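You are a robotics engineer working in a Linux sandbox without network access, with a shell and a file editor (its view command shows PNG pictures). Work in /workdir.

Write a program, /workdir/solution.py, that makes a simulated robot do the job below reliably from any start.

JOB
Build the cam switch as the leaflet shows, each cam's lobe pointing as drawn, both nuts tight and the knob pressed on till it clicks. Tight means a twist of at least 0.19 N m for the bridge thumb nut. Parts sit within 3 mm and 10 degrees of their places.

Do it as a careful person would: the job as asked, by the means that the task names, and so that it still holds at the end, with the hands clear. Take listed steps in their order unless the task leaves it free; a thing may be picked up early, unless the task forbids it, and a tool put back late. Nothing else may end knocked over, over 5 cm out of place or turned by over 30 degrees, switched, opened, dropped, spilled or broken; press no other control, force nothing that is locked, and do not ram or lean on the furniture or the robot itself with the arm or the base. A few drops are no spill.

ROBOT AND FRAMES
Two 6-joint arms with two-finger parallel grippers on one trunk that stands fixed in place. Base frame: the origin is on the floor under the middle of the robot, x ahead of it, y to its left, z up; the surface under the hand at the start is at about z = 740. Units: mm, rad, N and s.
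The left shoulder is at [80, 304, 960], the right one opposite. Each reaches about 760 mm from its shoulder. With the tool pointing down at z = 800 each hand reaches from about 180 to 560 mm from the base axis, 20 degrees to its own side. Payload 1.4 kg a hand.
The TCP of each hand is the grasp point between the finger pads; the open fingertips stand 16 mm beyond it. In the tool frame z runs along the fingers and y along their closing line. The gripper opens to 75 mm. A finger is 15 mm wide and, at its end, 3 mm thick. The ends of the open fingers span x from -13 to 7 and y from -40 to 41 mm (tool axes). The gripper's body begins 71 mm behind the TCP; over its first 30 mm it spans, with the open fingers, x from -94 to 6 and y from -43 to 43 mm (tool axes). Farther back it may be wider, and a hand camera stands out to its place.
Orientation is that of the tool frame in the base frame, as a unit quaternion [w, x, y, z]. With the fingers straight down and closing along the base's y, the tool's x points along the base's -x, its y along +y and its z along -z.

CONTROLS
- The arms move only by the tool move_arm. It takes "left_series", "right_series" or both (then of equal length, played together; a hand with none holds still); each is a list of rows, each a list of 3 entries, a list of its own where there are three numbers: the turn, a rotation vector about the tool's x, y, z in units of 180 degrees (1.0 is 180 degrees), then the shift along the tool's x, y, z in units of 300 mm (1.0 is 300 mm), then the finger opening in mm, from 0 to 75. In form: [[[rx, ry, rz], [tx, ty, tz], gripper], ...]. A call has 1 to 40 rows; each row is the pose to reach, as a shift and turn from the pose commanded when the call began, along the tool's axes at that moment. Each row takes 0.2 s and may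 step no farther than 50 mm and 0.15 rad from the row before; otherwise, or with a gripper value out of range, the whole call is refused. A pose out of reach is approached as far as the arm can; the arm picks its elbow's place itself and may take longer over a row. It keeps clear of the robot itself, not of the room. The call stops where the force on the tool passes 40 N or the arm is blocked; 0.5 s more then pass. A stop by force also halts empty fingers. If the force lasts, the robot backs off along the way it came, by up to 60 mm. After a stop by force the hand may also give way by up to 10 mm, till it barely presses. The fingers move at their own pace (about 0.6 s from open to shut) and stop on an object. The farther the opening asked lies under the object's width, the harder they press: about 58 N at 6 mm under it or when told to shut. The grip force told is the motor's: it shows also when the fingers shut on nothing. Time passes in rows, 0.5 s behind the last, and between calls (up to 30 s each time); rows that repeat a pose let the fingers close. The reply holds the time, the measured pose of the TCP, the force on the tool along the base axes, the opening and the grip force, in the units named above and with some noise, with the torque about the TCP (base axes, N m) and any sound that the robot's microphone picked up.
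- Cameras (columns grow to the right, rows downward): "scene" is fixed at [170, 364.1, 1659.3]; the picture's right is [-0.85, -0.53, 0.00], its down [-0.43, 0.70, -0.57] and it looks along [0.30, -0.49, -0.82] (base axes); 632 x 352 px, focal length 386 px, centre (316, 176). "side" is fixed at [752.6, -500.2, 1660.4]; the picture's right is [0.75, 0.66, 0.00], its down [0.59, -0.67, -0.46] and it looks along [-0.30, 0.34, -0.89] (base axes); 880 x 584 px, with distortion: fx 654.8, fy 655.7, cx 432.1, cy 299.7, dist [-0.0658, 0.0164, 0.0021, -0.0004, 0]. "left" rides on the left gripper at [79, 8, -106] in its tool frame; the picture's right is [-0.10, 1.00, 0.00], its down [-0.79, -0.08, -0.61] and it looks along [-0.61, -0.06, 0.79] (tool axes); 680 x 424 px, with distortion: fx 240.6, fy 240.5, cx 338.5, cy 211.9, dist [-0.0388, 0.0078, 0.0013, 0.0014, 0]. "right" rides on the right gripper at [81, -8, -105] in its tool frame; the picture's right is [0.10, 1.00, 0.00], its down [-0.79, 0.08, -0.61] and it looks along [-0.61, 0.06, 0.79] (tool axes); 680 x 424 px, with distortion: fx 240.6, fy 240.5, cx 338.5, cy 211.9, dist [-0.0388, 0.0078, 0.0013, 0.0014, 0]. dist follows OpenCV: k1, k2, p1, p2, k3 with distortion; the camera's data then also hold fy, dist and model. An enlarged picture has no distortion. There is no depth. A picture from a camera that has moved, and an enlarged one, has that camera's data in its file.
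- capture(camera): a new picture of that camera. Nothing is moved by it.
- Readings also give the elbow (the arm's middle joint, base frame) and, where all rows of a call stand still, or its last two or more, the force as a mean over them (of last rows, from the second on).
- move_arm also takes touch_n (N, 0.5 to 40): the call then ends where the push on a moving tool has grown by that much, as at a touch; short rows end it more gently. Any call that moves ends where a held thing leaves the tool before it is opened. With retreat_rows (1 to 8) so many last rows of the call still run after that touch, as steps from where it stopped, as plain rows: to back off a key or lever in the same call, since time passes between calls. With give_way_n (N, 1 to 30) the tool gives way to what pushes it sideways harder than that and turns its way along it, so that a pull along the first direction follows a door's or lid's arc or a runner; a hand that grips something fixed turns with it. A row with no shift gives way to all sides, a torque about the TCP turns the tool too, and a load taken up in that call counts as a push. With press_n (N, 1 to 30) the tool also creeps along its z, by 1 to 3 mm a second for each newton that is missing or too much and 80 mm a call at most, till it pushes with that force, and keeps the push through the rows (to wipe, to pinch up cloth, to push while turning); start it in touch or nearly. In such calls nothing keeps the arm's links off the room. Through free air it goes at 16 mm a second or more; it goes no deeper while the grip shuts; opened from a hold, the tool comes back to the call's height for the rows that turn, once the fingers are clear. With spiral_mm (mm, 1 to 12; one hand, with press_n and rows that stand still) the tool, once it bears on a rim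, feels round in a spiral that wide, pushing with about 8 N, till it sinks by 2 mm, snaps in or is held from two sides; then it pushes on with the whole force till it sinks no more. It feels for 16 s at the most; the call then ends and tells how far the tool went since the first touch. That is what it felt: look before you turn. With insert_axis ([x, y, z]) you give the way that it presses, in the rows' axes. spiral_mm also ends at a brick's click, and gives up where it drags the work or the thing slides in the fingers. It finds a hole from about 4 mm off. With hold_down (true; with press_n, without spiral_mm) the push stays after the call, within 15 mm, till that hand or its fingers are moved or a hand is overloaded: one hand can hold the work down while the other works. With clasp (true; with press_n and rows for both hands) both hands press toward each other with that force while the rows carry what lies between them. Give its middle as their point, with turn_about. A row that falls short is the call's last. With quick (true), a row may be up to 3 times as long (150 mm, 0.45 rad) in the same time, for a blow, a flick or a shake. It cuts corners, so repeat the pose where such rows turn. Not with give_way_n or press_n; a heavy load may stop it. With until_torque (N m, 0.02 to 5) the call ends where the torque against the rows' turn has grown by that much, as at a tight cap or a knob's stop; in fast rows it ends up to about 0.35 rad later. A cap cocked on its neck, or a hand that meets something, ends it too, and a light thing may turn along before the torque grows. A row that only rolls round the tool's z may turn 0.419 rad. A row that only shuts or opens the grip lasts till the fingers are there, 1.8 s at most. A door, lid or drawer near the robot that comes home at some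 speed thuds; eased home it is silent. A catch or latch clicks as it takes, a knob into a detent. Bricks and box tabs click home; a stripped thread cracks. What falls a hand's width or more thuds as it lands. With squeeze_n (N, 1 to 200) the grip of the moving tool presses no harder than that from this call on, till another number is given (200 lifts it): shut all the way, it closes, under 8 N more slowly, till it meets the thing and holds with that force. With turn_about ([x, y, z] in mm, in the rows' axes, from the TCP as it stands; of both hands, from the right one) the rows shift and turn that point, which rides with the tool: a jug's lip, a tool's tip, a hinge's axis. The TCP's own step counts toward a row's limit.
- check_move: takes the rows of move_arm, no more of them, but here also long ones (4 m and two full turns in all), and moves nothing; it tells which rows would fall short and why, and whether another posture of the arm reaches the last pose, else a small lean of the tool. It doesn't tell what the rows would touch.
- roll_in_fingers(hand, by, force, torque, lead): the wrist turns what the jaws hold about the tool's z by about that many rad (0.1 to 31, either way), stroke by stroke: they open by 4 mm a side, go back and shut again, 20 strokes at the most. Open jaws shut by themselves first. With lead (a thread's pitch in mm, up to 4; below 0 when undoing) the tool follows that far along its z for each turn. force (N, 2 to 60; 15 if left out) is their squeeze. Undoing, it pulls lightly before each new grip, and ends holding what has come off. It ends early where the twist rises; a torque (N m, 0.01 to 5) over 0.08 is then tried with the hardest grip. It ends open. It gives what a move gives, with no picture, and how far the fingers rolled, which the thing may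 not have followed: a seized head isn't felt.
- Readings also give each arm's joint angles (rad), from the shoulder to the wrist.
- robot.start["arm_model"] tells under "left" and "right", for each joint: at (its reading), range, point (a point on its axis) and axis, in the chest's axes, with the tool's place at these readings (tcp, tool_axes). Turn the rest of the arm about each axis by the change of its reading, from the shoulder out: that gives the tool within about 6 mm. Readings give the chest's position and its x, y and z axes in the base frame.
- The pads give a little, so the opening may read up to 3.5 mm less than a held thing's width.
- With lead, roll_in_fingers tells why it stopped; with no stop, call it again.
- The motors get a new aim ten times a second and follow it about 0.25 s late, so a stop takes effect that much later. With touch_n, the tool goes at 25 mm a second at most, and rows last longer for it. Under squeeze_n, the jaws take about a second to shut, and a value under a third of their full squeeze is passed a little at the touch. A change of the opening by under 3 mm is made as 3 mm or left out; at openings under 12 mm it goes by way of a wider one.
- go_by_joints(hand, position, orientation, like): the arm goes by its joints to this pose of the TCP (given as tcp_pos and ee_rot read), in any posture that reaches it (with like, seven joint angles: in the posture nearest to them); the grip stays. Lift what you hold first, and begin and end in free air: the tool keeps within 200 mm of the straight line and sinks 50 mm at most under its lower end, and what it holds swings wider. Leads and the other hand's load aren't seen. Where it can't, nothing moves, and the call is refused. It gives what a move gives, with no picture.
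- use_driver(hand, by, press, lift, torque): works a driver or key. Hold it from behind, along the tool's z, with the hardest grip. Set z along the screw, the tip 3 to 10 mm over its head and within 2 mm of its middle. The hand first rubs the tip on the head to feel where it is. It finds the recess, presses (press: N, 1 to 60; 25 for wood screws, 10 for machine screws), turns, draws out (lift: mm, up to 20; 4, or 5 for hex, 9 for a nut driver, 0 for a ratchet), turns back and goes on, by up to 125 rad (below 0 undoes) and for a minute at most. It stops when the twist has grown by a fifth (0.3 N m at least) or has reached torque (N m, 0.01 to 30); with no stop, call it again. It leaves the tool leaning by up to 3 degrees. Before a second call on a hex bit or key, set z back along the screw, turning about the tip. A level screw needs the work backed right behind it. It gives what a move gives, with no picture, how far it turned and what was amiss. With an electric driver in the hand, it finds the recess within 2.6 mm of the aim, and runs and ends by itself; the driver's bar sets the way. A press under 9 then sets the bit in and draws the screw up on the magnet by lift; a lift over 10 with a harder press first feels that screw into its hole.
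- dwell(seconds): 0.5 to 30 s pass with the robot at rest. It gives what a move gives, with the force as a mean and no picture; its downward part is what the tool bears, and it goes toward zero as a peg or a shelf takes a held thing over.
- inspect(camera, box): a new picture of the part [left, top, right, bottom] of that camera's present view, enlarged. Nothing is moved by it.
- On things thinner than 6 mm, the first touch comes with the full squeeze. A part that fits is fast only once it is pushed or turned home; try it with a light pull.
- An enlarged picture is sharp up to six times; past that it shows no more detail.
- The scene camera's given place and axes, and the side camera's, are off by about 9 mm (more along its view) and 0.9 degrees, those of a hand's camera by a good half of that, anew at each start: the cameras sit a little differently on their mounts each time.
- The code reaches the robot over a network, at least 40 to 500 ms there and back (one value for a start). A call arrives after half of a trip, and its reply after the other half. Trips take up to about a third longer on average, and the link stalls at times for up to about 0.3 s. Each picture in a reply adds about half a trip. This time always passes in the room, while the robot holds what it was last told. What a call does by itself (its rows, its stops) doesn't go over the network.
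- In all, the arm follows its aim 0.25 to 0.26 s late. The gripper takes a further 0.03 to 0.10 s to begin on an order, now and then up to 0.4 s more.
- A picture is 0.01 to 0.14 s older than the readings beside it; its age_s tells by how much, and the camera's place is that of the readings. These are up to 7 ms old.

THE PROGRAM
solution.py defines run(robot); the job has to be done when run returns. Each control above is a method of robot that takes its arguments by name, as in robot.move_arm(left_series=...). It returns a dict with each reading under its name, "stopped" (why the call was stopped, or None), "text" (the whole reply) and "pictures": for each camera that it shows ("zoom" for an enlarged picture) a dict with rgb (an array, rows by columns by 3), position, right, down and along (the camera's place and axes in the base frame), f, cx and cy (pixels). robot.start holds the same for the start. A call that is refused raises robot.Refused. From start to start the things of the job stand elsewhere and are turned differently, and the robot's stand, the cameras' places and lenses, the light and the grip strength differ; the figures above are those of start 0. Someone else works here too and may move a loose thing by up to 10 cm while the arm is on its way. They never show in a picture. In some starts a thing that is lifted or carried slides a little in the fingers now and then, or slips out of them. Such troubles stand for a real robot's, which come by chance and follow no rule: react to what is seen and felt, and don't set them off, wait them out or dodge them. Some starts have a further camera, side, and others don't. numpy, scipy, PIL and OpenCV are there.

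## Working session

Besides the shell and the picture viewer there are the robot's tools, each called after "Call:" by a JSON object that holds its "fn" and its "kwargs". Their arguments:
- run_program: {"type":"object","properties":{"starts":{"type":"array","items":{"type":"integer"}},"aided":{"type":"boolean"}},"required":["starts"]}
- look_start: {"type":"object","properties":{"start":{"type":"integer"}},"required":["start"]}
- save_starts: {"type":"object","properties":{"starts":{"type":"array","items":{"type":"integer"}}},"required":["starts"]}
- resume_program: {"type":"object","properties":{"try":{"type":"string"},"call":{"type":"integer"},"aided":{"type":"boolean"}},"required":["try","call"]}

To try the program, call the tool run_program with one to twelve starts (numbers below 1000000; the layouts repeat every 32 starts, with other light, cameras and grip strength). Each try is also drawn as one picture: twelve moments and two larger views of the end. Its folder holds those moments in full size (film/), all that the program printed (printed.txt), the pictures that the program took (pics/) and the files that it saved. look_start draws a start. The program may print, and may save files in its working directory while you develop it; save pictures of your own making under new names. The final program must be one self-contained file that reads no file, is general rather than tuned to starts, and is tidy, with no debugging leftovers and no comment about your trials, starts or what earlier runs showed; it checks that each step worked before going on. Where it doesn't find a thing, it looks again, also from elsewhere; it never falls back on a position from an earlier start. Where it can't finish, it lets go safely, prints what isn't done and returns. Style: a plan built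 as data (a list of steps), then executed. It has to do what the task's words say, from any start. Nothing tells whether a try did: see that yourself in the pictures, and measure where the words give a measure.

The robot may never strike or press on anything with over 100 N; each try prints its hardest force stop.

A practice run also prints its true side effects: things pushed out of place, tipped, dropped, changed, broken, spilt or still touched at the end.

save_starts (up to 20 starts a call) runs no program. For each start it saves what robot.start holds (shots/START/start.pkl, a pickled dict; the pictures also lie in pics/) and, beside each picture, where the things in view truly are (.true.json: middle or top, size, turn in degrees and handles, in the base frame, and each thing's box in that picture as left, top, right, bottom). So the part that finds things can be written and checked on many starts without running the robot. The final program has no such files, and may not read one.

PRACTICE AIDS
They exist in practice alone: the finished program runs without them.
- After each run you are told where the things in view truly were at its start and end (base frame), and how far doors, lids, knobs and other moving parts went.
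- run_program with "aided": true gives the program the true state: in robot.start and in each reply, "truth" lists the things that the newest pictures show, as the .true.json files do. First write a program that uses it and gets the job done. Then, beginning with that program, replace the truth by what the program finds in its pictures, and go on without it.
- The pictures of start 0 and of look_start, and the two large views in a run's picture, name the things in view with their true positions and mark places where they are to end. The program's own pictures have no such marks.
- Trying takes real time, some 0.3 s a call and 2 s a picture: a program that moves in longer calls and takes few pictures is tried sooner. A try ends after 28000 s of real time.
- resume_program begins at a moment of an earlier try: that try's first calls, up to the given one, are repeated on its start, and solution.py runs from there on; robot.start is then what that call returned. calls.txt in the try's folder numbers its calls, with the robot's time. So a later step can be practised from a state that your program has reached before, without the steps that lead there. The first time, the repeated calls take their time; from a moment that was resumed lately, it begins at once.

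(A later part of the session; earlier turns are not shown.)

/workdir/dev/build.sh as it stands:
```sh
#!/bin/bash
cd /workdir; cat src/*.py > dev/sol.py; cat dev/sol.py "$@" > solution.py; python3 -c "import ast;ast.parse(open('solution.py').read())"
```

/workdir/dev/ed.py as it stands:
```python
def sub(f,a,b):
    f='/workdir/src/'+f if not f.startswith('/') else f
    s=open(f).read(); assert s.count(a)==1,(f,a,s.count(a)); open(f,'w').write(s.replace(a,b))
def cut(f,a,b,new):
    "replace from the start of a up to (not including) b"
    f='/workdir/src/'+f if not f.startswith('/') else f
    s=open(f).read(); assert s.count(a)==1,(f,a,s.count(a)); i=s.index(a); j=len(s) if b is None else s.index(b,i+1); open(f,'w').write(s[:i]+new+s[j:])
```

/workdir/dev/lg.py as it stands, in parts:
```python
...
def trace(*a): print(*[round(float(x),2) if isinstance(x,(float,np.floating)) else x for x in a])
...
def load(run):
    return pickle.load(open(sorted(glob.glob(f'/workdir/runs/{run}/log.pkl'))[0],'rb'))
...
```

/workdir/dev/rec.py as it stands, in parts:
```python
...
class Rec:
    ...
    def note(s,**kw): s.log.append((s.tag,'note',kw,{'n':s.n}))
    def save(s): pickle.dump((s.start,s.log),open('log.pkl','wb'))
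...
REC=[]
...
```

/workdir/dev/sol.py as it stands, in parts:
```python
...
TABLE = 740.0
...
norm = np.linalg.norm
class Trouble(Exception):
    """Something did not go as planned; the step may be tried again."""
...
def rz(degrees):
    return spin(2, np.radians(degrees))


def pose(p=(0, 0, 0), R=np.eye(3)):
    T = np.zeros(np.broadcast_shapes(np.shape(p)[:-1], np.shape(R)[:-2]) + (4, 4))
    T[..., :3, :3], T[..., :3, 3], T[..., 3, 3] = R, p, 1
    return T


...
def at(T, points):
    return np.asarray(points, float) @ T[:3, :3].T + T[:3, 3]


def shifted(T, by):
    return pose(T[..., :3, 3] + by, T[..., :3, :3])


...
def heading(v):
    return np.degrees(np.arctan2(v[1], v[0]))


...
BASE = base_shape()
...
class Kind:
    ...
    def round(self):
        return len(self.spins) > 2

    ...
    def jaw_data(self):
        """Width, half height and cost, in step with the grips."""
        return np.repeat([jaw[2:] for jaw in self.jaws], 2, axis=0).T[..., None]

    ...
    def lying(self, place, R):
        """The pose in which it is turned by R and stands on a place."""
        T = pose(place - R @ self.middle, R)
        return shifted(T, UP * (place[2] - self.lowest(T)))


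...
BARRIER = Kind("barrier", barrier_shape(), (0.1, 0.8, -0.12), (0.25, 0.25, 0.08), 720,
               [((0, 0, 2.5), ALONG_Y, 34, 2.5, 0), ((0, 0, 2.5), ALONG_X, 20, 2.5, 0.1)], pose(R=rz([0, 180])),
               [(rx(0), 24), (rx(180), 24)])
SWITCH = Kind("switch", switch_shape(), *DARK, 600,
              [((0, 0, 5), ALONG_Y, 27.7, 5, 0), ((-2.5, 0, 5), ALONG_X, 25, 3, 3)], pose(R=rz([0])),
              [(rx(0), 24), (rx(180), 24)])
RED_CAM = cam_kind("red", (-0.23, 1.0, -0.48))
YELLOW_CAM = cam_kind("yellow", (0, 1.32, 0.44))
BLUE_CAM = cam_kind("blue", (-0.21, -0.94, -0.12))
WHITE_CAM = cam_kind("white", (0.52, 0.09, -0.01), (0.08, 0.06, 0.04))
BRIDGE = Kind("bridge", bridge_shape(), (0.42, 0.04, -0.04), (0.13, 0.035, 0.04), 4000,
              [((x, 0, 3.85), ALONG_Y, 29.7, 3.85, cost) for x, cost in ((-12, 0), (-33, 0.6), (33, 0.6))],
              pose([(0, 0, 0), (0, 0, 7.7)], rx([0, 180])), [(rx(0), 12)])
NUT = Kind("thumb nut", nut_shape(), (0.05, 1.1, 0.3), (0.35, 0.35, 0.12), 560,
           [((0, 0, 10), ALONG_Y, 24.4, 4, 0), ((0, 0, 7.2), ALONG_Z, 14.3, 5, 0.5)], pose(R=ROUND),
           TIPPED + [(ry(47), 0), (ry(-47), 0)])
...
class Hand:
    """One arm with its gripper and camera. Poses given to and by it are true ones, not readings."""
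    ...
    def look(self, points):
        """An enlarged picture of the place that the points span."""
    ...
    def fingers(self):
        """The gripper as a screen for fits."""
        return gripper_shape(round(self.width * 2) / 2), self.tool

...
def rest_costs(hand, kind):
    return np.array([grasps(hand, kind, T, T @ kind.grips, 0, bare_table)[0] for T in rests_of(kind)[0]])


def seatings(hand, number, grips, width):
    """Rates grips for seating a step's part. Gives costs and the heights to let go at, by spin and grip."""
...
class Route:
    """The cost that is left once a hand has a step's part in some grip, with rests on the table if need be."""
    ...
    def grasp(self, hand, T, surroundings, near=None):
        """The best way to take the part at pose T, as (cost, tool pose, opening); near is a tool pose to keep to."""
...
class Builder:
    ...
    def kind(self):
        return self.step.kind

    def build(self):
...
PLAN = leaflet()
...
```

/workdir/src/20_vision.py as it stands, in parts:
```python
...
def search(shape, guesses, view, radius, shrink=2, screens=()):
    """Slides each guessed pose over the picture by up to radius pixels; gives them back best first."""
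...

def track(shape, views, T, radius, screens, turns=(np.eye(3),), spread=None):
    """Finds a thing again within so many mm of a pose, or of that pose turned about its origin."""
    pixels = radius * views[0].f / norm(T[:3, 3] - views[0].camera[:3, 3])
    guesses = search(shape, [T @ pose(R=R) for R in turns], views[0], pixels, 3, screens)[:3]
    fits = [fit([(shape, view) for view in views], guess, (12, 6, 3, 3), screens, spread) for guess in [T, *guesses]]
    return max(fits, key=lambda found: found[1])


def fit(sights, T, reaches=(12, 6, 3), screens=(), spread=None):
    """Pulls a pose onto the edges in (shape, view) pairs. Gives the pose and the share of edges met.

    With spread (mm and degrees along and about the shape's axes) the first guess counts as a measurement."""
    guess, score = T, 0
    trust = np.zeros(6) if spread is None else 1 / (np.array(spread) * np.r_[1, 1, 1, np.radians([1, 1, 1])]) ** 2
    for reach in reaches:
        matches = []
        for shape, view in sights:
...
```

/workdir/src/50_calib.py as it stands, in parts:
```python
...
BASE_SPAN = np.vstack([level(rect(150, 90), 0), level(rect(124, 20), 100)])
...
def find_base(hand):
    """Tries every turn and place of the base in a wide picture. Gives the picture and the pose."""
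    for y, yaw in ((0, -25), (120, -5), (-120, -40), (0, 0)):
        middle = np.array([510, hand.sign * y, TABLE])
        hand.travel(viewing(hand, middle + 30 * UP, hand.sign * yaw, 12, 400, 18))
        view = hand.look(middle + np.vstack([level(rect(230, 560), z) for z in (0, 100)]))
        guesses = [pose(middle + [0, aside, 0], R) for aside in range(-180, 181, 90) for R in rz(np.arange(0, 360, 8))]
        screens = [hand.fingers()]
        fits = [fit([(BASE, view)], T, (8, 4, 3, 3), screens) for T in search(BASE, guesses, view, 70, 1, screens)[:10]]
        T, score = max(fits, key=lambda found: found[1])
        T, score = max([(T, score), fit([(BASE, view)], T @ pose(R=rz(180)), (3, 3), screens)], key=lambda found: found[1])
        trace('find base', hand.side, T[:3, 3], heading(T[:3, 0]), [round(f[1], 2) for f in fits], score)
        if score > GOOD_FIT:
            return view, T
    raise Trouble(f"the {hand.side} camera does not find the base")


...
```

```bash
cd /workdir; PYTHONPATH=dev python3 - <<'E'
from ed import *
cut('50_calib.py','''        screens = [hand.fingers()]
        fits =''','''    raise Trouble(f"the {hand.side} camera does not find''','''        T, score = best_of(BASE, guesses, view, 70, 1, [hand.fingers()], 10)
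        view = hand.look(at(T, BASE_SPAN * 1.3))
        guesses = [shifted(T @ pose(R=R), T[:3, 2] * z) for R in rz([-5, 0, 5, 175, 180, 185]) for z in (-15, 0, 15)]
        T, score = best_of(BASE, guesses, view, 50, 2, [hand.fingers()], 12)
        trace('find base', hand.side, T[:3, 3], heading(T[:3, 0]), score)
        if score > 0.55:
            return view, T
''')
cut('20_vision.py','def track(','def fit(','''def best_of(shape, guesses, view, radius, shrink, screens, count):
    fits = [fit([(shape, view)], T, (12, 6, 3, 3), screens) for T in search(shape, guesses, view, radius, shrink, screens)[:count]]
    return max(fits, key=lambda found: found[1], default=(guesses[0], 0))


def track(shape, views, T, radius, screens, turns=(np.eye(3),), spread=None):
    """Finds a thing again within so many mm of a pose, or of that pose turned about its origin."""
    pixels = radius * views[0].f / norm(T[:3, 3] - views[0].camera[:3, 3])
    guesses = search(shape, [T @ pose(R=R) for R in turns], views[0], pixels, 3, screens)[:3]
    fits = [fit([(shape, view) for view in views], guess, (12, 6, 3, 3), screens, spread) for guess in [T, *guesses]]
    return max(fits, key=lambda found: found[1])


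''')
E
cat > dev/e3.py <<'E'
# offline plan feasibility for all layouts, with true poses and a flat floor
from lg import *
import time,json
class R0:
    def __init__(s,st): s.start=st
K={'nut':NUT,'lever':SWITCH,'red':RED_CAM,'yellow':YELLOW_CAM,'blue':BLUE_CAM,'white':WHITE_CAM,'switch bridge':BRIDGE,'barrier':BARRIER}
def truth(n):
    out={}
    for f in glob.glob(f'../shots/{n}/**/*.true.json',recursive=True):
        j=json.load(open(f))
        for t in (j['things'] if isinstance(j,dict) else j): out[(t['name'],tuple(t['centre']))]=t
    return list(out.values())
if __name__=='__main__':
  for n in map(int,sys.argv[1:]):
    st=pickle.load(open(f'../shots/{n}/start.pkl','rb')); hands=[Hand(R0(st),s) for s in('left','right')]; tr=truth(n)
    b=[t for t in tr if t['name']=='cam switch base'][0]
    for h in hands: h.base=pose([*b['centre'][:2],TABLE],rz(b['yaw']))
    t0=time.time(); out=[]
    for i,s in enumerate(PLAN):
        if i in(3,4,6,7): continue
        r=Route(hands,i); o=[]
        seat=[min(seatings(h,i,g,w)[0].min() for g,(w,) in zip(s.kind.grips,s.kind.jaw_data[0])) for h in hands]
        for t in tr:
            k=[f for a,f in K.items() if a in t['name']]
            if k and k[0] is s.kind and i not in (9,10,14):
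                T=s.kind.lying(np.array([*t['centre'][:2],748.]),rz(t['yaw']))
                c=[r.grasp(h,T,bare_table)[0] for h in hands]; o.append('LR'[int(np.argmin(c))]+f'{min(c):.1f}')
        out.append(f"{i}{s.kind.name[:2]}({seat[0]:.1f},{seat[1]:.1f}) "+' '.join(o))
    print(n,round(time.time()-t0),'|'.join(out),flush=True); rest_costs.cache_clear()
E
dev/build.sh; cd dev; python3 e3.py 0 5
```

```text
0 24 0ba(2.0,0.2) L3.0 L3.0 L3.0 L3.0|1sw(1.7,0.1) L2.4 L5.8 L2.1 R1.0|2re(2.4,0.0) R0.0|5ye(2.4,0.0) R0.0|8bl(1.9,0.0) R0.2|9ba(1.2,0.0) |10sw(0.9,0.0) |11wh(1.8,0.0) R0.0|12br(1.5,0.0) R1.6|13th(0.6,0.0) L0.9 L0.9|14th(inf,0.0) |15kn(0.9,0.0) 
5 17 0ba(2.8,1.8) L3.8 L3.8 L3.8 L3.8|1sw(2.0,1.5) L3.8 L3.8 L3.8 L3.8|2re(2.0,1.3) R1.7|5ye(1.5,0.9) R1.9|8bl(0.4,0.9) R1.4|9ba(0.2,1.1) |10sw(0.0,1.3) |11wh(1.0,0.9) R2.0|12br(inf,0.6) R2.8|13th(0.2,inf) L0.9 L0.2|14th(0.2,0.5) |15kn(0.2,0.9) 
```

```bash
cd /workdir; cat > dev/x_main.py <<'E'
def state_of(b): return dict(number=b.number,hands=[{k:getattr(h,k) for k in('errors','mount','base','aim','aim_known','opening','grip','read','width')} for h in b.hands])
_do=Builder.do_step
class Done(BaseException): pass
def _stepped(self):
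    r=REC[0]; r.note(state=state_of(self)); r.tag=f's{self.number}'; trace('=== step',self.number,self.kind.name)
    if self.number>=LIMIT: raise Done
    _do(self); r.save()
Builder.do_step=_stepped
def main(robot):
    robot.tag='calib'
    b=Builder(robot)
    try: b.build()
    except Done: pass
E
echo "LIMIT=3" > dev/x_lim.py; dev/build.sh dev/rec.py dev/x_main.py dev/x_lim.py; cd dev; (python3 e3.py $(seq 1 4) $(seq 6 31) > /tmp/e3.txt 2>&1 &)
```

```text
(no output)
```

Call:
{"fn": "run_program", "kwargs": {"starts": [0,9,15]}}

```text
start 0: the program ran to its end; ended at 337 s after 246 calls; force stops 0; side effects: cs switch1 is still touched; picture: runs/017_start0/film.png
truly, at the start (base frame, mm): cam switch base middle [502.0, -123.0, 789.0], turned -94.0 degrees; fibre barrier middle [550.0, 183.0, 757.0], turned -90.0 degrees; lever switch middle [665.0, 189.0, 745.0], turned 38.0 degrees; red cam middle [474.0, -306.0, 756.0], turned -25.0 degrees; fibre barrier middle [550.0, 131.0, 757.0], turned -90.0 degrees; lever switch middle [665.0, 109.0, 745.0], turned -117.0 degrees; yellow cam middle [460.0, -427.0, 756.0], turned 31.0 degrees; fibre barrier middle [550.0, 79.0, 757.0], turned -90.0 degrees; lever switch middle [424.0, 190.0, 747.0], turned 0.0 degrees; blue cam middle [562.0, -442.0, 752.0], turned -124.0 degrees; fibre barrier middle [550.0, 27.0, 757.0], turned -90.0 degrees; lever switch middle [480.0, 28.0, 753.0], turned -90.0 degrees; white cam middle [541.0, -273.0, 756.0], turned 0.0 degrees; switch bridge middle [603.0, -335.0, 752.0], turned -90.0 degrees; bridge thumb nut middle [437.0, 256.0, 747.0], turned -125.0 degrees; bridge thumb nut middle [603.0, 58.0, 755.0], turned 118.0 degrees
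truly, at the end (base frame, mm): cam switch base middle [351.0, 111.0, 789.0], turned -84.0 degrees; fibre barrier middle [555.0, 189.0, 754.0], turned -95.0 degrees; lever switch middle [665.0, 189.0, 745.0], turned 38.0 degrees; red cam middle [474.0, -306.0, 756.0], turned -25.0 degrees; fibre barrier middle [552.0, 137.0, 754.0], turned -95.0 degrees; lever switch middle [298.0, 329.0, 947.0], turned -86.0 degrees; yellow cam middle [460.0, -427.0, 756.0], turned 31.0 degrees; fibre barrier middle [548.0, 85.0, 754.0], turned -95.0 degrees; lever switch middle [427.0, 190.0, 745.0], turned 2.0 degrees; blue cam middle [562.0, -442.0, 752.0], turned -124.0 degrees; fibre barrier middle [349.0, 128.0, 758.0], turned -84.0 degrees; lever switch middle [473.0, 67.0, 753.0], turned -64.0 degrees; white cam middle [541.0, -273.0, 756.0], turned 0.0 degrees; switch bridge middle [603.0, -335.0, 752.0], turned -90.0 degrees; bridge thumb nut middle [437.0, 256.0, 747.0], turned -125.0 degrees; bridge thumb nut middle [600.0, 72.0, 755.0], turned 114.0 degrees
Step 2, switch: the base cannot be made out
Step 2, switch: the base cannot be made out
Step 2, switch: the base cannot be made out
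Step 2, switch: the base cannot be made out
Step 2, switch: the base cannot be made out
Step 2, switch: the base cannot be made out
Step 2, switch: the base cannot be made out
Step 2, switch: the base cannot be made out
Step 2, switch: the base cannot be made out
Step 2, switch: the base cannot be made out
Step 2, switch: the base cannot be made out
Step 2, switch: the base cannot be made out
Stopped: the switch could not be fitted. Not done: switch, red cam, barrier, switch, yellow cam, barrier, switch, blue cam, barrier, switch, white cam, bridge, thumb nut, thumb nut, knob
real 511 cpu 27 492

start 9: the program ran to its end; ended at 348 s after 202 calls; force stops 0; side effects: none; picture: runs/017_start9/film.png
truly, at the start (base frame, mm): cam switch base middle [490.0, -9.0, 789.0], turned -90.0 degrees; fibre barrier middle [550.0, 283.0, 757.0], turned -90.0 degrees; lever switch middle [632.0, 315.0, 750.0], turned 92.0 degrees; red cam middle [477.0, -173.0, 756.0], turned 0.0 degrees; fibre barrier middle [550.0, 231.0, 757.0], turned -90.0 degrees; lever switch middle [459.0, 319.0, 750.0], turned 148.0 degrees; yellow cam middle [597.0, -387.0, 748.0], turned -156.0 degrees; fibre barrier middle [550.0, 179.0, 757.0], turned -90.0 degrees; lever switch middle [428.0, 188.0, 751.0], turned -72.0 degrees; blue cam middle [483.0, -355.0, 748.0], turned -95.0 degrees; fibre barrier middle [550.0, 127.0, 757.0], turned -90.0 degrees; lever switch middle [480.0, 129.0, 753.0], turned -90.0 degrees; white cam middle [555.0, -188.0, 756.0], turned 38.0 degrees; switch bridge middle [633.0, -241.0, 752.0], turned -104.0 degrees; bridge thumb nut middle [574.0, 346.0, 747.0], turned -87.0 degrees; bridge thumb nut middle [479.0, 170.0, 755.0],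 turned 7.0 degrees
truly, at the end (base frame, mm): cam switch base middle [490.0, -9.0, 789.0], turned -90.0 degrees; fibre barrier middle [550.0, 283.0, 757.0], turned -90.0 degrees; lever switch middle [632.0, 315.0, 750.0], turned 92.0 degrees; red cam middle [493.0, -22.0, 764.0], turned 0.0 degrees; fibre barrier middle [550.0, 231.0, 757.0], turned -90.0 degrees; lever switch middle [459.0, 319.0, 750.0], turned 148.0 degrees; yellow cam middle [597.0, -387.0, 748.0], turned -156.0 degrees; fibre barrier middle [490.0, 8.0, 758.0], turned -89.0 degrees; lever switch middle [490.0, 9.0, 766.0], turned -91.0 degrees; blue cam middle [483.0, -355.0, 748.0], turned -95.0 degrees; fibre barrier middle [550.0, 127.0, 757.0], turned -90.0 degrees; lever switch middle [480.0, 129.0, 753.0], turned -90.0 degrees; white cam middle [555.0, -188.0, 756.0], turned 38.0 degrees; switch bridge middle [633.0, -241.0, 752.0], turned -104.0 degrees; bridge thumb nut middle [574.0, 346.0, 747.0], turned -87.0 degrees; bridge thumb nut middle [479.0, 170.0, 755.0], turned 7.0 degrees
real 525 cpu 30 406

start 15: the program ran to its end; ended at 585 s after 479 calls; force stops 0; side effects: none; picture: runs/017_start15/film.png
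truly, at the start (base frame, mm): cam switch base middle [510.0, -22.0, 789.0], turned -80.0 degrees; fibre barrier middle [550.0, 283.0, 757.0], turned -90.0 degrees; lever switch middle [468.0, 306.0, 753.0], turned 139.0 degrees; red cam middle [477.0, -173.0, 756.0], turned 0.0 degrees; fibre barrier middle [550.0, 231.0, 757.0], turned -90.0 degrees; lever switch middle [458.0, 243.0, 753.0], turned -50.0 degrees; yellow cam middle [549.0, -267.0, 756.0], turned -164.0 degrees; fibre barrier middle [550.0, 179.0, 757.0], turned -90.0 degrees; lever switch middle [454.0, 187.0, 753.0], turned -136.0 degrees; blue cam middle [477.0, -317.0, 756.0], turned 70.0 degrees; fibre barrier middle [550.0, 127.0, 757.0], turned -90.0 degrees; lever switch middle [480.0, 128.0, 753.0], turned -90.0 degrees; white cam middle [541.0, -173.0, 756.0], turned 0.0 degrees; switch bridge middle [603.0, -235.0, 752.0], turned -90.0 degrees; bridge thumb nut middle [632.0, 293.0, 755.0], turned 119.0 degrees; bridge thumb nut middle [600.0, 156.0, 755.0], turned 83.0 degrees
truly, at the end (base frame, mm): cam switch base middle [511.0, -21.0, 789.0], turned -79.0 degrees; fibre barrier middle [550.0, 283.0, 757.0], turned -90.0 degrees; lever switch middle [468.0, 306.0, 753.0], turned 139.0 degrees; red cam middle [516.0, -33.0, 764.0], turned 11.0 degrees; fibre barrier middle [550.0, 231.0, 757.0], turned -90.0 degrees; lever switch middle [458.0, 243.0, 753.0], turned -50.0 degrees; yellow cam middle [549.0, -267.0, 756.0], turned -164.0 degrees; fibre barrier middle [550.0, 179.0, 757.0], turned -90.0 degrees; lever switch middle [508.0, -3.0, 766.0], turned -78.0 degrees; blue cam middle [477.0, -317.0, 756.0], turned 70.0 degrees; fibre barrier middle [507.0, -4.0, 758.0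], turned -79.0 degrees; lever switch middle [480.0, 128.0, 753.0], turned -90.0 degrees; white cam middle [541.0, -173.0, 756.0], turned 0.0 degrees; switch bridge middle [603.0, -235.0, 752.0], turned -90.0 degrees; bridge thumb nut middle [632.0, 293.0, 755.0], turned 119.0 degrees; bridge thumb nut middle [600.0, 156.0, 755.0], turned 83.0 degrees
Step 1, barrier: the base cannot be made out
Step 1, barrier: the base cannot be made out
real 1060 cpu 37 960
```

```bash
cd /workdir; cat runs/017_start9/trace.txt | cut -c1-150 | grep -v lineup | head -90; cat /tmp/e3.txt | cut -c1-330
```

```text
[9 13] mount left [-4.84  3.88 -5.05] [ 0.03 -0.22  0.47] [np.float64(0.93), np.float64(0.93), np.float64(0.93)]
[12 17] find base left [476.96 -17.87 742.87] -93.24 0.8
[12 17] errors [0.06] [484.21 -13.86 -93.55]
[14 26] base view 0.78
[14 26] errors [0.81 0.81] [491.63  -5.88 -89.  ]
[16 30] base view 0.81
[16 30] errors [0.45 1.55 0.87] [490.42  -6.21 -89.52]
[18 34] base view 0.85
[18 34] errors [0.57 2.09 0.43 2.02] [488.36  -3.35 -90.15]
[20 38] base view 0.81
[20 38] errors [0.66 2.04 0.83 2.35 1.27] [488.65  -3.77 -89.94]
[30 55] mount right [-4.31  5.98  3.42] [-0.03 -0.06 -0.37] [np.float64(0.95), np.float64(0.95), np.float64(0.95)]
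[33 59] find base right [484.31   2.76 745.4 ] -88.28 0.8
[33 59] errors [0.64 2.07 0.84 2.43 1.25 0.07] [489.07  -6.07 -89.86]
[35 68] base view 0.86
[35 68] errors [0.61 2.08 0.88 2.52 1.22 0.59 0.58] [489.91  -6.27 -89.62]
[37 73] base view 0.81
[37 73] errors [0.63 2.08 0.84 2.44 1.26 0.67 1.06 1.21] [489.05  -7.45 -89.93]
[39 77] base view 0.79
[39 77] errors [0.64 2.08 0.81 2.4  1.28 0.68 1.44 0.89 1.2 ] [488.53  -8.3  -90.08]
[41 82] base view 0.83
[41 82] errors [0.63 2.08 0.83 2.44 1.26 0.72 1.12 1.11 1.4  0.73] [488.86  -8.34 -89.99]
[42 87] === step 0 barrier
[45 91] spot barrier [546.97 179.33 753.  ] 0.87 True
[45 91] fetch barrier left [np.float64(1.13), np.float64(inf)] [549.79 178.8  746.23] 0.77 23.36 50.0
[47 98] again 0.89 [-0.73 -0.87  4.18] [-0.14  0.13 -0.13]
[49 102] again 0.82 [-0.67 -0.    0.02] [-0.47  0.17 -0.11]
[52 105] again 0.83 [0.53 0.75 0.08] [ 0.07 -0.12  0.21]
[53 108] sunk [-2.53 -0.14 -1.44]
[53 108] sunk [-2.53 -0.14 -1.44]
[53 108] sunk [-2.53 -0.14 -1.44]
[54 109] closed 33.3 55.7
[56 112]  grip 0.7 33.3 [-1.21  0.14  0.91] [-0.21 -0.73 -0.27]
[56 112] route 0 left 0.59 7.42 3.2
[59 116]  base 0.78 [1.99 0.06 0.65] [ 0.27 -0.14 -0.  ]
[59 116]  grip 0.76 33.3 [ 0.   -0.03 -0.  ] [-0.16  0.05 -0.41]
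[61 120]  base 0.79 [-0.39 -0.52 -0.02] [-0.03  0.02  0.01]
[61 120]  grip 0.74 33.3 [-0.02  0.04  0.01] [0.24 0.05 0.37]
[61 120] gap 5.75 [-0.61  0.77] [0.16 0.13 0.22]
[68 129]  base 0.8 [-0.25 -0.12 -0.08] [-0.    0.   -0.04]
[68 129]  grip 0.76 33.3 [ 0.01 -0.01 -0.02] [-0.03 -0.04 -0.06]
[68 129] gap 5.8 [-0.4   3.13] [ 0.77  0.09 -0.05]
[75 137]  base 0.79 [-0.25 -0.53  0.1 ] [ 0.    0.   -0.08]
[75 137]  grip 0.75 33.3 [-0.11  0.01  0.06] [0.06 0.04 0.05]
[75 137] gap 8.16 [-0.24  2.49] [ 0.56  0.02 -0.03]
[80 143]  base 0.79 [0.38 0.22 0.13] [ 0.02 -0.03  0.03]
[80 143]  grip 0.75 33.3 [ 0.04 -0.01 -0.02] [-0.06 -0.04 -0.04]
[80 143] gap 8.22 [0.35 2.85] [ 0.6  -0.15 -0.21]
[83 146]  base 0.79 [ 0.09  0.41 -0.01] [ 0.01 -0.    0.06]
[83 146]  grip 0.75 33.3 [ 0.12  0.02 -0.05] [ 0.05 -0.1   0.09]
[83 146] gap 7.52 [1.1  2.64] [ 0.56 -0.44 -0.04]
[86 151]  base 0.8 [-0.14  0.33 -0.19] [-0.    0.03 -0.  ]
[86 151]  grip 0.78 33.3 [-0.15 -0.01  0.1 ] [ 0.05  0.05 -0.02]
[86 151] entered [-0.1  -0.46 -6.17] [-0.7   0.09 -0.13]
[86 151] slide [-0.1  -0.46 55.48] [-0.7   0.09 -0.13]
[87 154] slide [ 1.09 -0.65 42.91] [ 0.06 -0.24 -0.04]
[88 156] slide [ 0.86 -0.67 30.92] [-0.11 -0.06  0.  ]
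[89 159] slide [ 1.53 -1.21 18.15] [-0.35  0.02 -0.06]
[90 162] slide [ 1.11 -1.57 13.06] [-0.27 -0.06 -0.04]
[92 164]  base 0.74 [-0.57  0.35 -0.18] [0.01 0.03 0.02]
[92 164]  grip 0.63 33.3 [-0.17  0.32  0.11] [1.27 0.29 2.14]
[92 164] slide [ 0.08  0.31 13.25] [0.91 0.17 2.04]
[94 168]  base 0.72 [ 0.14 -0.31  0.3 ] [-0.01 -0.07  0.03]
[94 168]  grip 0.66 33.3 [-0.06  0.06  0.02] [0.07 0.01 0.14]
[94 168] slide [ 0.22  0.57 15.22] [0.28 0.1  0.26]
[95 171] slide [ 1.3  -0.25 13.09] [0.37 0.07 0.16]
[97 173]  base 0.75 [ 0.07  0.15 -0.13] [-0.02  0.07 -0.  ]
[97 173]  grip 0.67 33.3 [ 0.24 -0.27 -0.12] [-0.88 -0.11 -1.61]
[97 173] slide [ 0.53  0.25 13.17] [-0.92 -0.1  -1.46]
[99 176]  base 0.75 [-0.43 -0.71  0.2 ] [ 0.03 -0.09 -0.03]
[99 176]  grip 0.67 33.3 [ 0.23 -0.14 -0.1 ] [-0.39 -0.13 -0.65]
[99 176] slide [ 0.34  0.3  13.27] [-0.68 -0.43 -1.02]
[101 180]  base 0.75 [-0.26  0.05 -0.32] [-0.03  0.06 -0.07]
[101 180]  grip 0.69 33.3 [-0.26 -0.06  0.14] [-0.32  0.09 -0.47]
[101 180] slide [-0.03  0.35 14.32] [-0.53 -0.43 -0.62]
[103 183]  base 0.75 [ 0.1  -0.27  0.07] [ 0.03  0.01 -0.  ]
[103 183]  grip 0.7 33.3 [ 0.14  0.07 -0.06] [ 0.22 -0.09  0.45]
[103 183] slide [ 0.23  0.39 13.37] [-0.28 -0.45  0.24]
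[105 186]  base 0.74 [-0.61 -0.9  -0.1 ] [-0.02  0.02 -0.13]
[105 186]  grip 0.68 33.3 [-0.04 -0.06 -0.  ] [-0.22  0.07 -0.34]
[109 191]  base 0.77 [1.82 1.39 0.4 ] [ 0.03 -0.05  0.16]
[110 191] SEATED 0 0.81 [-0.26 -0.04  0.37] [-0.01  1.11  1.24]
[110 191] === step 1 switch
[113 199] spot switch [418.99 192.21 753.  ] 0.73 True
[113 199] fetch switch left [np.float64(1.32), np.float64(2.32)] [427.65 187.56 740.93] 21.98 41.75 43.7
[115 207] again 0.78 [ 1.14 -3.16  1.13] [ 8.2  -2.78  4.04]
[117 210] again 0.72 [-0.43  1.37 -1.09] [ 0.48  0.76 -0.78]
[119 212] again 0.73 [ 1.26  0.23 -0.01] [-0.36  0.11  0.53]
[122 215] again 0.73 [0.76 0.64 0.6 ] [-0.27  1.14  1.06]
[123 218] sunk [-0.83 -0.73 -0.02]
1 24 0ba(0.2,2.8) L0.7 L0.7 L0.7 L0.7|1sw(0.1,2.2) L2.1 L1.0 L2.6 L2.1|2re(0.2,2.0) L0.9|5ye(0.2,1.7) R1.9|8bl(0.2,1.6) R2.2|9ba(0.0,0.6) |10sw(0.0,0.4) |11wh(0.2,1.3) R2.2|12br(0.0,inf) R2.2|13th(0.0,0.4) L0.0 L0.2|14th(0.6,0.4) |15kn(0.2,0.4) 
2 20 0ba(0.1,0.9) L0.6 L0.6 L0.6 L0.6|1sw(0.1,0.8) L0.1 L0.1 L0.1 L0.1|2re(0.3,0.9) R1.0|5ye(0.0,0.4) R0.5|8bl(0.0,0.4) R0.5|9ba(0.0,0.6) |10sw(0.0,0.8) |11wh(0.0,0.4) R0.5|12br(0.0,0.2) R2.2|13th(0.0,1.0) L0.5 L0.0|14th(0.0,0.2) |15kn(0.0,0.4) 
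3 16 0ba(0.6,2.8) L1.1 L1.1 L1.1 L1.1|1sw(0.3,2.4) L2.7 L0.3 L0.4 L2.3|2re(0.6,2.0) L2.7|5ye(0.4,1.9) R2.5|8bl(0.3,1.8) R2.1|9ba(0.2,1.4) |10sw(0.0,1.1) |11wh(0.4,1.8) R2.5|12br(0.2,inf) Linf|13th(0.0,inf) L0.2 L0.5|14th(0.5,0.9) |15kn(0.2,0.9) 
4 19 0ba(1.2,2.5) L1.9 L1.9 L1.9 L1.9|1sw(0.8,2.1) L1.0 L3.0 L3.0 L1.0|2re(1.4,1.4) R2.4|5ye(0.9,0.7) R2.7|8bl(0.9,0.5) R0.9|9ba(0.6,0.6) |10sw(0.4,0.4) |11wh(0.9,0.7) R2.3|12br(0.6,0.7) R3.0|13th(0.2,0.7) L0.2 L0.2|14th(0.9,0.2) |15kn(0.4,0.4) 
6 22 0ba(1.2,2.8) L1.9 L1.9 L1.9 L1.9|1sw(0.8,2.0) L1.0 L1.0 L1.0 L1.0|2re(1.7,2.0) R3.8|5ye(1.0,1.3) R1.4|8bl(1.1,0.4) R0.5|9ba(0.6,0.2) |10sw(0.8,0.0) |11wh(1.0,0.8) R0.9|12br(0.6,inf) R4.7|13th(0.4,0.2) L0.5 L0.9|14th(inf,0.0) |15kn(0.9,0.0) 
7 18 0ba(0.2,2.8) L0.7 L0.7 L0.7 L0.7|1sw(0.1,2.4) L0.1 L2.6 L2.1 L2.3|2re(0.2,2.0) L0.2|5ye(0.2,1.9) R2.2|8bl(0.1,1.7) R2.2|9ba(0.0,0.9) |10sw(0.0,0.6) |11wh(0.2,1.5) R1.7|12br(0.0,inf) R3.8|13th(0.0,0.9) L0.9 L0.0|14th(0.4,0.9) |15kn(0.1,0.6) 
8 18 0ba(0.3,1.7) L0.8 L0.8 L0.8 L0.8|1sw(0.2,1.4) L0.2 L0.4 L0.2 L0.2|2re(0.9,1.3) R1.7|5ye(0.1,0.9) R2.1|8bl(0.1,0.9) R2.2|9ba(0.0,1.1) |10sw(0.0,1.3) |11wh(0.1,0.9) R1.2|12br(0.1,0.7) R2.4|13th(0.0,inf) L0.5 L0.5|14th(0.1,0.4) |15kn(0.0,0.6) 
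9 21 0ba(0.6,0.6) L1.2 L1.2 L1.2 L1.2|1sw(0.3,0.5) L8.5 L2.3 L0.3 L0.3|2re(0.7,0.3) R0.3|5ye(0.4,0.2) R1.9|8bl(0.3,0.2) R0.2|9ba(0.2,0.3) |10sw(0.1,0.2) |11wh(0.4,0.2) R1.1|12br(0.2,0.1) R2.3|13th(0.0,0.4) L0.0 L0.0|14th(0.5,0.0) |15kn(0.2,0.0) 
10 20 0ba(0.2,2.8) L0.7 L0.7 L0.7 L0.7|1sw(0.1,2.4) L0.1 L0.1 L0.1 L0.3|2re(0.2,2.0) L1.0|5ye(0.1,1.9) R2.1|8bl(0.0,1.7) R1.9|9ba(0.0,0.9) |10sw(0.0,0.6) |11wh(0.1,1.5) R2.6|12br(0.0,inf) R2.7|13th(0.0,1.1) L0.0 L0.2|14th(0.4,0.9) |15kn(0.1,0.6) 
11 15 0ba(1.0,0.8) L1.6 L1.6 L1.6 L1.6|1sw(0.6,0.7) L1.6 L2.7 L0.7 L0.7|2re(1.0,0.3) R1.3|5ye(0.7,0.0) R0.5|8bl(0.8,0.0) R0.8|9ba(0.4,0.3) |10sw(0.4,0.2) |11wh(0.7,0.0) R1.2|12br(0.4,0.0) R4.1|13th(0.2,0.4) L0.2 L0.9|14th(0.9,0.0) |15kn(0.4,0.0) 
12 18 0ba(0.1,0.9) L0.6 L0.6 L0.6 L0.6|1sw(0.1,0.8) L0.1 L2.7 L0.7 L0.1|2re(0.0,1.1) R1.2|5ye(0.0,0.4) R2.0|8bl(0.0,0.4) R0.6|9ba(0.0,0.6) |10sw(0.0,0.8) |11wh(0.0,0.4) R2.4|12br(0.0,0.4) R2.2|13th(0.0,1.1) L0.0 L0.5|14th(0.0,0.2) |15kn(0.0,0.4) 
13 14 0ba(0.2,1.4) L0.6 L0.6 L0.6 L0.6|1sw(0.1,1.1) L0.1 L8.7 L0.1 L0.1|2re(0.4,1.1) L2.4|5ye(0.0,0.6) R0.9|8bl(0.0,0.6) R0.8|9ba(0.0,0.9) |10sw(0.0,1.1) |11wh(0.0,0.6) R2.0|12br(0.0,0.5) Linf|13th(0.0,1.4) L0.4 L0.5|14th(0.0,0.3) |15kn(0.0,0.6) 
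14 18 0ba(0.1,inf) L0.8 L0.6 L0.6 L0.6|1sw(0.1,inf) L2.1 L5.1 L0.1 L0.1|2re(0.0,2.3) L0.1|5ye(0.0,2.3) L1.6|8bl(0.0,2.2) R2.9|9ba(0.0,inf) |10sw(0.0,inf) |11wh(0.0,1.9) L2.0|12br(0.0,inf) L0.0|13th(0.0,inf) L0.8 L0.2|14th(0.0,0.9) |15kn(0.0,1.0) 
15 18 0ba(1.0,1.1) L1.5 L1.5 L1.5 L1.5|1sw(0.6,0.9) L2.7 L0.7 R1.4 L0.7|2re(0.7,0.7) R0.7|5ye(0.6,0.1) R0.8|8bl(0.6,0.2) R0.2|9ba(0.4,0.3) |10sw(0.4,0.2) |11wh(0.6,0.1) R2.1|12br(0.4,0.1) R1.7|13th(0.1,0.4) L0.4 L0.2|14th(0.9,0.0) |15kn(0.4,0.2) 
16 19 0ba(0.2,2.4) L0.7 L0.7 L0.7 L0.7|1sw(0.1,2.0) L3.5 L2.1 L0.1 L0.1|2re(0.0,1.5) R2.0|5ye(0.0,1.1) R1.5|8bl(0.0,0.8) R1.0|9ba(0.0,0.9) |10sw(0.0,0.7) |11wh(0.0,1.1) R2.4|12br(0.0,1.1) R2.3|13th(0.0,1.0) L0.0 L0.0|14th(0.2,0.4) |15kn(0.0,0.4) 
17 15 0ba(2.8,0.9) L3.8 L3.8 L3.8 L3.8|1sw(2.1,0.8) L3.3 L3.4 L3.0 R2.4|2re(2.0,1.1) R3.3|5ye(1.5,0.6) R0.9|8bl(1.1,0.4) R0.6|9ba(0.3,0.7) |10sw(0.2,0.8) |11wh(1.0,0.6) R0.9|12br(inf,0.4) Linf|13th(0.2,1.1) L0.2 L0.5|14th(0.4,0.2) |15kn(0.2,0.4) 
18 17 0ba(1.4,2.8) L2.3 L2.3 L2.3 L2.3|1sw(1.2,2.1) L1.5 L4.9 L3.5 L3.5|2re(2.7,2.0) R2.7|5ye(1.7,1.5) R2.9|8bl(1.4,0.4) R2.6|9ba(1.0,0.3) |10sw(1.0,0.2) |11wh(1.3,1.0) R2.7|12br(0.9,1.9) R5.1|13th(0.6,0.4) L0.7 L0.9|14th(inf,0.2) |15kn(0.9,0.2) 
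19 17 0ba(0.3,1.6) L0.7 L0.7 L0.7 L0.7|1sw(0.1,1.4) L0.7 L0.3 L0.1 L0.1|2re(0.7,1.3) R1.7|5ye(0.1,0.9) R1.2|8bl(0.1,0.9) R1.1|9ba(0.0,1.1) |10sw(0.0,1.1) |11wh(0.1,0.9) L1.2|12br(0.0,0.8) R1.7|13th(0.0,1.1) L0.9 L0.1|14th(0.2,0.4) |15kn(0.0,0.6) 
20 16 0ba(0.8,0.4) L1.3 L1.3 L1.3 L1.3|1sw(0.5,0.3) L2.3 L0.5 L0.5 L0.5|2re(0.7,0.1) R0.2|5ye(0.6,0.0) R0.0|8bl(0.6,0.0) R0.7|9ba(0.3,0.1) |10sw(0.2,0.0) |11wh(0.6,0.0) R0.9|12br(0.3,0.0) Linf|13th(0.0,0.2) L0.9 L0.6|14th(0.6,0.0) |15kn(0.4,0.0) 
21 14 0ba(2.8,0.7) L3.8 L3.8 L3.8 L3.8|1sw(2.2,0.6) L3.1 L2.7 L2.7 L2.7|2re(2.0,0.5) R2.5|5ye(1.9,0.3) R2.3|8bl(1.7,0.2) R0.3|9ba(0.6,0.4) |10sw(0.4,0.6) |11wh(1.3,0.3) R2.3|12br(inf,0.2) R4.6|13th(0.4,0.9) L0.5 L0.5|14th(0.8,0.0) |15kn(0.4,0.2) 
22 18 0ba(1.0,0.3) L1.6 L1.6 L1.6 L1.6|1sw(0.6,0.2) L2.2 L8.5 L0.8 L0.7|2re(0.7,0.1) R0.1|5ye(0.6,0.0) R0.0|8bl(0.6,0.0) R0.0|9ba(0.4,0.0) |10sw(0.4,0.0) |11wh(0.6,0.0) R0.0|12br(0.4,0.0) R0.1|13th(0.2,0.2) L0.2 L1.1|14th(0.9,0.0) |15kn(0.4,0.0) 
23 13 0ba(0.4,2.8) L1.0 L1.0 L1.0 L1.0|1sw(0.3,2.4) L2.3 L0.3 L0.3 L0.3|2re(0.5,2.0) L0.6|5ye(0.4,1.9) L1.2|8bl(0.3,1.8) R2.1|9ba(0.2,1.1) |10sw(0.1,0.9) |11wh(0.4,1.8) R2.5|12br(0.1,inf) R3.7|13th(0.0,1.6) L0.9 L0.0|14th(0.6,0.9) |15kn(0.2,0.9) 
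24 19 0ba(0.5,2.8) L1.0 L1.0 L1.0 L1.0|1sw(0.2,2.4) L0.4 L0.5 L0.2 L0.2|2re(0.9,1.7) R2.5|5ye(0.5,1.1) R2.5|8bl(0.3,1.1) L1.4|9ba(0.1,1.4) |10sw(0.0,1.1) |11wh(0.4,1.1) R1.6|12br(0.0,1.1) R2.3|13th(0.0,1.5) L0.5 L0.2|14th(0.4,0.5) |15kn(0.2,0.6) 
25 16 0ba(1.4,0.2) L2.1 L2.1 L2.1 L2.2|1sw(1.1,0.1) L2.1 L1.2 L1.3 L2.1|2re(2.0,0.0) R0.0|5ye(1.9,0.0) R0.0|8bl(1.3,0.0) R0.9|9ba(0.6,0.0) |10sw(0.4,0.0) |11wh(1.3,0.0) R0.0|12br(0.8,0.0) R1.5|13th(0.4,0.0) L0.5 L0.5|14th(0.9,0.0) |15kn(0.5,0.0) 
26 19 0ba(0.2,inf) L0.6 L0.6 L0.6 L0.6|1sw(0.1,inf) L0.7 L2.7 L0.1 L0.1|2re(0.4,1.7) L1.2|5ye(0.0,1.2) R1.6|8bl(0.0,1.3) R1.7|9ba(0.0,inf) |10sw(0.0,inf) |11wh(0.0,1.2) R2.0|12br(0.0,1.1) Linf|13th(0.0,inf) L0.0 L0.2|14th(0.2,0.6) |15kn(0.0,0.9) 
27 21 0ba(2.8,0.2) L3.6 L3.7 L3.9 R3.8|1sw(2.4,0.1) L4.0 L2.6 R0.8 L2.1|2re(inf,0.0) R0.0|5ye(2.9,0.0) R1.9|8bl(2.2,0.0) R0.0|9ba(1.4,0.0) |10sw(1.1,0.0) |11wh(2.0,0.0) R0.0|12br(inf,0.0) R1.6|13th(0.9,0.0) L1.2 L1.2|14th(inf,0.0) |15kn(1.1,0.0) 
28 11 0ba(1.1,1.6) L1.8 L1.8 L1.8 L1.8|1sw(0.8,1.3) L0.9 L1.0 L0.9 L2.9|2re(1.3,1.3) R1.3|5ye(0.9,0.8) R0.8|8bl(0.8,0.4) R0.6|9ba(0.5,0.6) |10sw(0.3,0.4) |11wh(0.9,0.8) R0.8|12br(0.6,0.6) R1.7|13th(0.2,0.6) L0.2 L0.8|14th(0.8,0.2) |15kn(0.4,0.4) 
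29 16 0ba(1.0,2.8) L1.6 L1.6 L1.6 L1.6|1sw(0.6,2.2) L1.0 L0.7 L0.7 L0.7|2re(0.8,2.0) R2.5|5ye(0.6,1.7) R2.4|8bl(0.6,1.6) R1.7|9ba(0.4,0.6) |10sw(0.6,0.4) |11wh(0.6,1.3) R2.3|12br(0.4,inf) R4.1|13th(0.2,0.6) L0.2 L0.2|14th(1.1,0.4) |15kn(0.6,0.4) 
30 19 0ba(1.3,0.7) L2.2 L2.2 L2.2 L2.2|1sw(1.1,0.6) L1.3 L1.3 L2.7 L1.3|2re(2.0,0.6) R0.6|5ye(1.2,0.3) R0.3|8bl(1.1,0.2) R0.3|9ba(0.6,0.3) |10sw(0.4,0.2) |11wh(1.1,0.3) R2.3|12br(0.9,0.2) R1.1|13th(0.3,0.4) L0.3 L0.4|14th(0.9,0.0) |15kn(0.6,0.1) 
31 17 0ba(2.9,0.5) L3.9 L4.0 R3.9 R3.8|1sw(2.5,0.4) L3.2 L2.4 L2.4 R0.6|2re(inf,0.2) R0.9|5ye(3.2,0.2) R0.2|8bl(inf,0.1) R0.6|9ba(1.5,0.2) |10sw(1.2,0.2) |11wh(2.4,0.2) R2.2|12br(inf,0.0) R1.9|13th(1.7,0.4) L2.2 R1.5|14th(inf,0.0) |15kn(1.6,0.0) 
```

```bash
cd /workdir; cat runs/017_start0/trace.txt | cut -c1-150 | sed -n '22,105p'
```

```text
[41 75] errors [0.86 0.95 1.31 0.55 1.14 0.66 0.92 0.82 1.18 1.22] [ 499.63 -121.27  -94.43]
[42 80] === step 0 barrier
[45 85] spot barrier [549.41  27.6  753.  ] 0.89 True
[45 85] fetch barrier left [np.float64(3.85), np.float64(3.8)] [551.21  26.39 746.99] 0.57 42.51 36.0
[47 90] again 0.89 [-2.55  1.4   1.41] [-0.22  0.33  0.35]
[49 92] again 0.78 [-0.88 -0.17  0.24] [ 0.1  -0.03 -0.05]
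[49 92]   lineup 0 3.59 [ 1.09 -0.78  0.18 -0.2 ] -10.21
[50 94]   lineup 1 0.49 [ 1.03  0.04 -0.17 -0.15] -9.64
[51 94] again 0.85 [ 0.03 -0.02  0.45] [-0.05  0.02  0.01]
[51 94]   lineup 0 0.32 [ 1.05  0.05 -0.13 -0.27] -9.86
[52 97] sunk [ 0.83 -0.89  2.85]
[53 99] sunk [1.12 0.31 2.56]
[54 102] sunk [1.13 0.33 2.56]
[55 103] closed 18.6 58.5
[57 105]  grip 0.65 18.6 [-0.22 -0.2  -0.88] [ 0.23  0.22 -0.36]
[57 105] route 0 left 2.61 32.15 3.08
[60 109]  base 0.79 [ 1.88  0.92 -0.97] [ 0.09 -0.05  0.31]
[60 109]  grip 0.74 18.6 [-0.06  0.2  -0.06] [0.07 0.21 0.28]
[62 112]  base 0.8 [-1.21 -1.21 -0.14] [-0.01 -0.01 -0.06]
[62 112]  grip 0.74 18.6 [ 0.03 -0.18  0.06] [-0.12 -0.09 -0.08]
[62 112] gap 9.32 [-1.45  0.7 ] [ 0.14 -0.17 -0.12]
[62 112]   lineup 0 3.69 [ 1.08 -0.65  0.4  -0.46] -10.83
[63 114]   lineup 1 1.38 [ 1.02 -0.32  0.1   0.19] -10.22
[64 115]   lineup 2 0.56 [ 1.01 -0.1   0.04 -0.11] -10.17
[65 116]   lineup 3 0.64 [ 1.   -0.11  0.05 -0.13] -10.07
[66 118]   lineup 4 0.81 [ 1.   -0.07 -0.21  0.11] -10.09
[67 119]   lineup 5 0.73 [ 0.98 -0.03  0.23  0.03] -9.9
[69 120]  base 0.81 [ 0.59  0.36 -0.01] [ 0.03 -0.04  0.01]
[69 120]  grip 0.77 18.6 [-0.05 -0.05  0.02] [ 0.07  0.11 -0.  ]
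[69 120] gap 10.89 [3.35 1.34] [ 0.2  -1.42 -0.21]
[69 120]   lineup 0 1.6 [ 1.18  0.03 -0.47  0.07] -11.89
[70 121]   lineup 1 0.58 [ 1.11 -0.15  0.01  0.24] -11.18
[71 123]   lineup 2 0.7 [ 1.12 -0.15 -0.05 -0.01] -11.24
[72 124]   lineup 3 0.44 [ 1.13  0.08 -0.03  0.08] -11.42
[73 124]  base 0.81 [-0.49 -0.31  0.22] [ 0.   -0.   -0.03]
[73 124]  grip 0.78 18.6 [-0.01 -0.03 -0.  ] [-0.02  0.03  0.06]
[73 124] gap 11.53 [1.92 2.59] [ 0.57 -0.95 -0.04]
[73 124]   lineup 0 0.6 [ 1.19  0.11  0.1  -0.13] -11.97
[74 125]   lineup 1 0.73 [ 1.13  0.02 -0.2   0.07] -11.41
[75 126]   lineup 2 0.26 [ 1.12  0.02 -0.08 -0.02] -11.33
[76 126]  base 0.79 [ 0.06 -0.01  0.06] [ 0.01 -0.   -0.01]
[76 126]  grip 0.76 18.6 [ 0.01  0.03 -0.  ] [0.04 0.03 0.  ]
[76 126] gap 11.35 [2.3  2.29] [ 0.5  -1.02 -0.1 ]
[76 126]   lineup 0 0.43 [ 1.18  0.1  -0.05 -0.1 ] -11.92
[78 129]  base 0.79 [-0.45 -0.2  -0.31] [ 0.01  0.02 -0.04]
[78 129]  grip 0.72 18.6 [ 0.11  0.55 -0.14] [ 0.27 -0.2  -0.1 ]
[78 129] entered [ 0.06  0.94 -2.96] [-0.14 -0.26 -0.13]
[81 132]  base 0.78 [0.19 0.1  0.64] [-0.03 -0.05  0.01]
[81 132]  grip 0.73 18.6 [-0.04 -0.12  0.02] [-0.02  0.09  0.04]
[83 135]  base 0.82 [-0.26  0.09  0.07] [ 0.04  0.02 -0.03]
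[83 135]  grip 0.72 18.6 [-0.07 -0.48  0.16] [-0.01 -0.04 -0.13]
[83 135] gap 0.23 [-2.53 -0.95] [-0.45  0.45 -0.02]
[83 135]   lineup 0 3.25 [ 0.17 -0.61  0.32 -0.27] -1.68
[84 137]   lineup 1 1.09 [ 0.01  0.25 -0.06 -0.11] -0.07
[85 138]   lineup 2 1.47 [ 0.01 -0.31 -0.08 -0.08] -0.06
[86 139]   lineup 3 0.78 [ 0.01 -0.15 -0.04 -0.15] -0.05
[87 140]   lineup 4 0.63 [ 0.   -0.14 -0.06 -0.  ] -0.04
[88 142]   lineup 5 0.9 [ 0.02  0.2  -0.05 -0.02] -0.25
[90 143]  base 0.82 [ 0.43  0.06 -0.2 ] [0.01 0.01 0.03]
[90 143]  grip 0.72 18.6 [ 0.05  0.26 -0.09] [ 0.05 -0.1   0.01]
[90 143] gap 0.6 [ 0.59 -0.11] [-0.37 -0.52 -0.05]
[90 143]   lineup 0 0.55 [ 0.15 -0.04 -0.15  0.04] -1.49
[91 144]   lineup 1 0.32 [ 0.03 -0.07 -0.04  0.05] -0.32
[92 144]  base 0.81 [0.27 0.22 0.02] [-0.    0.01  0.11]
[92 144]  grip 0.72 18.6 [ 0.01 -0.02  0.01] [-0.01 -0.08 -0.12]
[92 144] gap 0.6 [ 0.56 -0.14] [-0.38 -0.62 -0.25]
[92 144]   lineup 0 0.58 [ 0.15 -0.02 -0.2  -0.19] -1.48
[93 146]   lineup 1 0.12 [ 0.02 -0.03 -0.01  0.01] -0.22
[94 146]  base 0.82 [ 0.35  0.32 -0.33] [-0.   -0.   -0.02]
[94 146]  grip 0.74 18.6 [ 0.   -0.03  0.01] [0.02 0.1  0.05]
[94 146] gap 0.7 [ 0.6  -0.03] [-0.33 -0.59  0.01]
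[94 146]   lineup 0 0.51 [ 0.16 -0.04 -0.12  0.11] -1.56
[95 148]   lineup 1 0.36 [ 0.08 -0.05 -0.06  0.15] -0.83
[96 148]  base 0.82 [ 0.03  0.11 -0.  ] [-0.    0.    0.02]
[96 148]  grip 0.72 18.6 [-0.06 -0.19  0.06] [-0.05  0.17  0.13]
[96 148] gap 0.78 [ 0.51 -0.15] [-0.37 -0.43  0.14]
[96 148]   lineup 0 0.63 [ 0.17 -0.1  -0.1   0.26] -1.72
[97 149]   lineup 1 0.59 [ 0.09 -0.09 -0.11 -0.17] -0.92
[98 150]   lineup 2 0.55 [ 0.1  -0.09 -0.11  0.06] -1.01
[99 152]   lineup 3 0.57 [ 0.1  -0.08 -0.13  0.07] -1.0
[100 153]   lineup 4 0.3 [ 0.09 -0.04 -0.07  0.03] -0.89
[102 155]  base 0.81 [-0.56 -0.18 -0.2 ] [-0.01  0.02 -0.03]
[102 155]  grip 0.73 18.6 [ 0.09  0.48 -0.14] [ 0.11 -0.17 -0.06]
[102 155] entered [ 0.11  0.44 -1.15] [-0.32 -0.34 -0.08]
```

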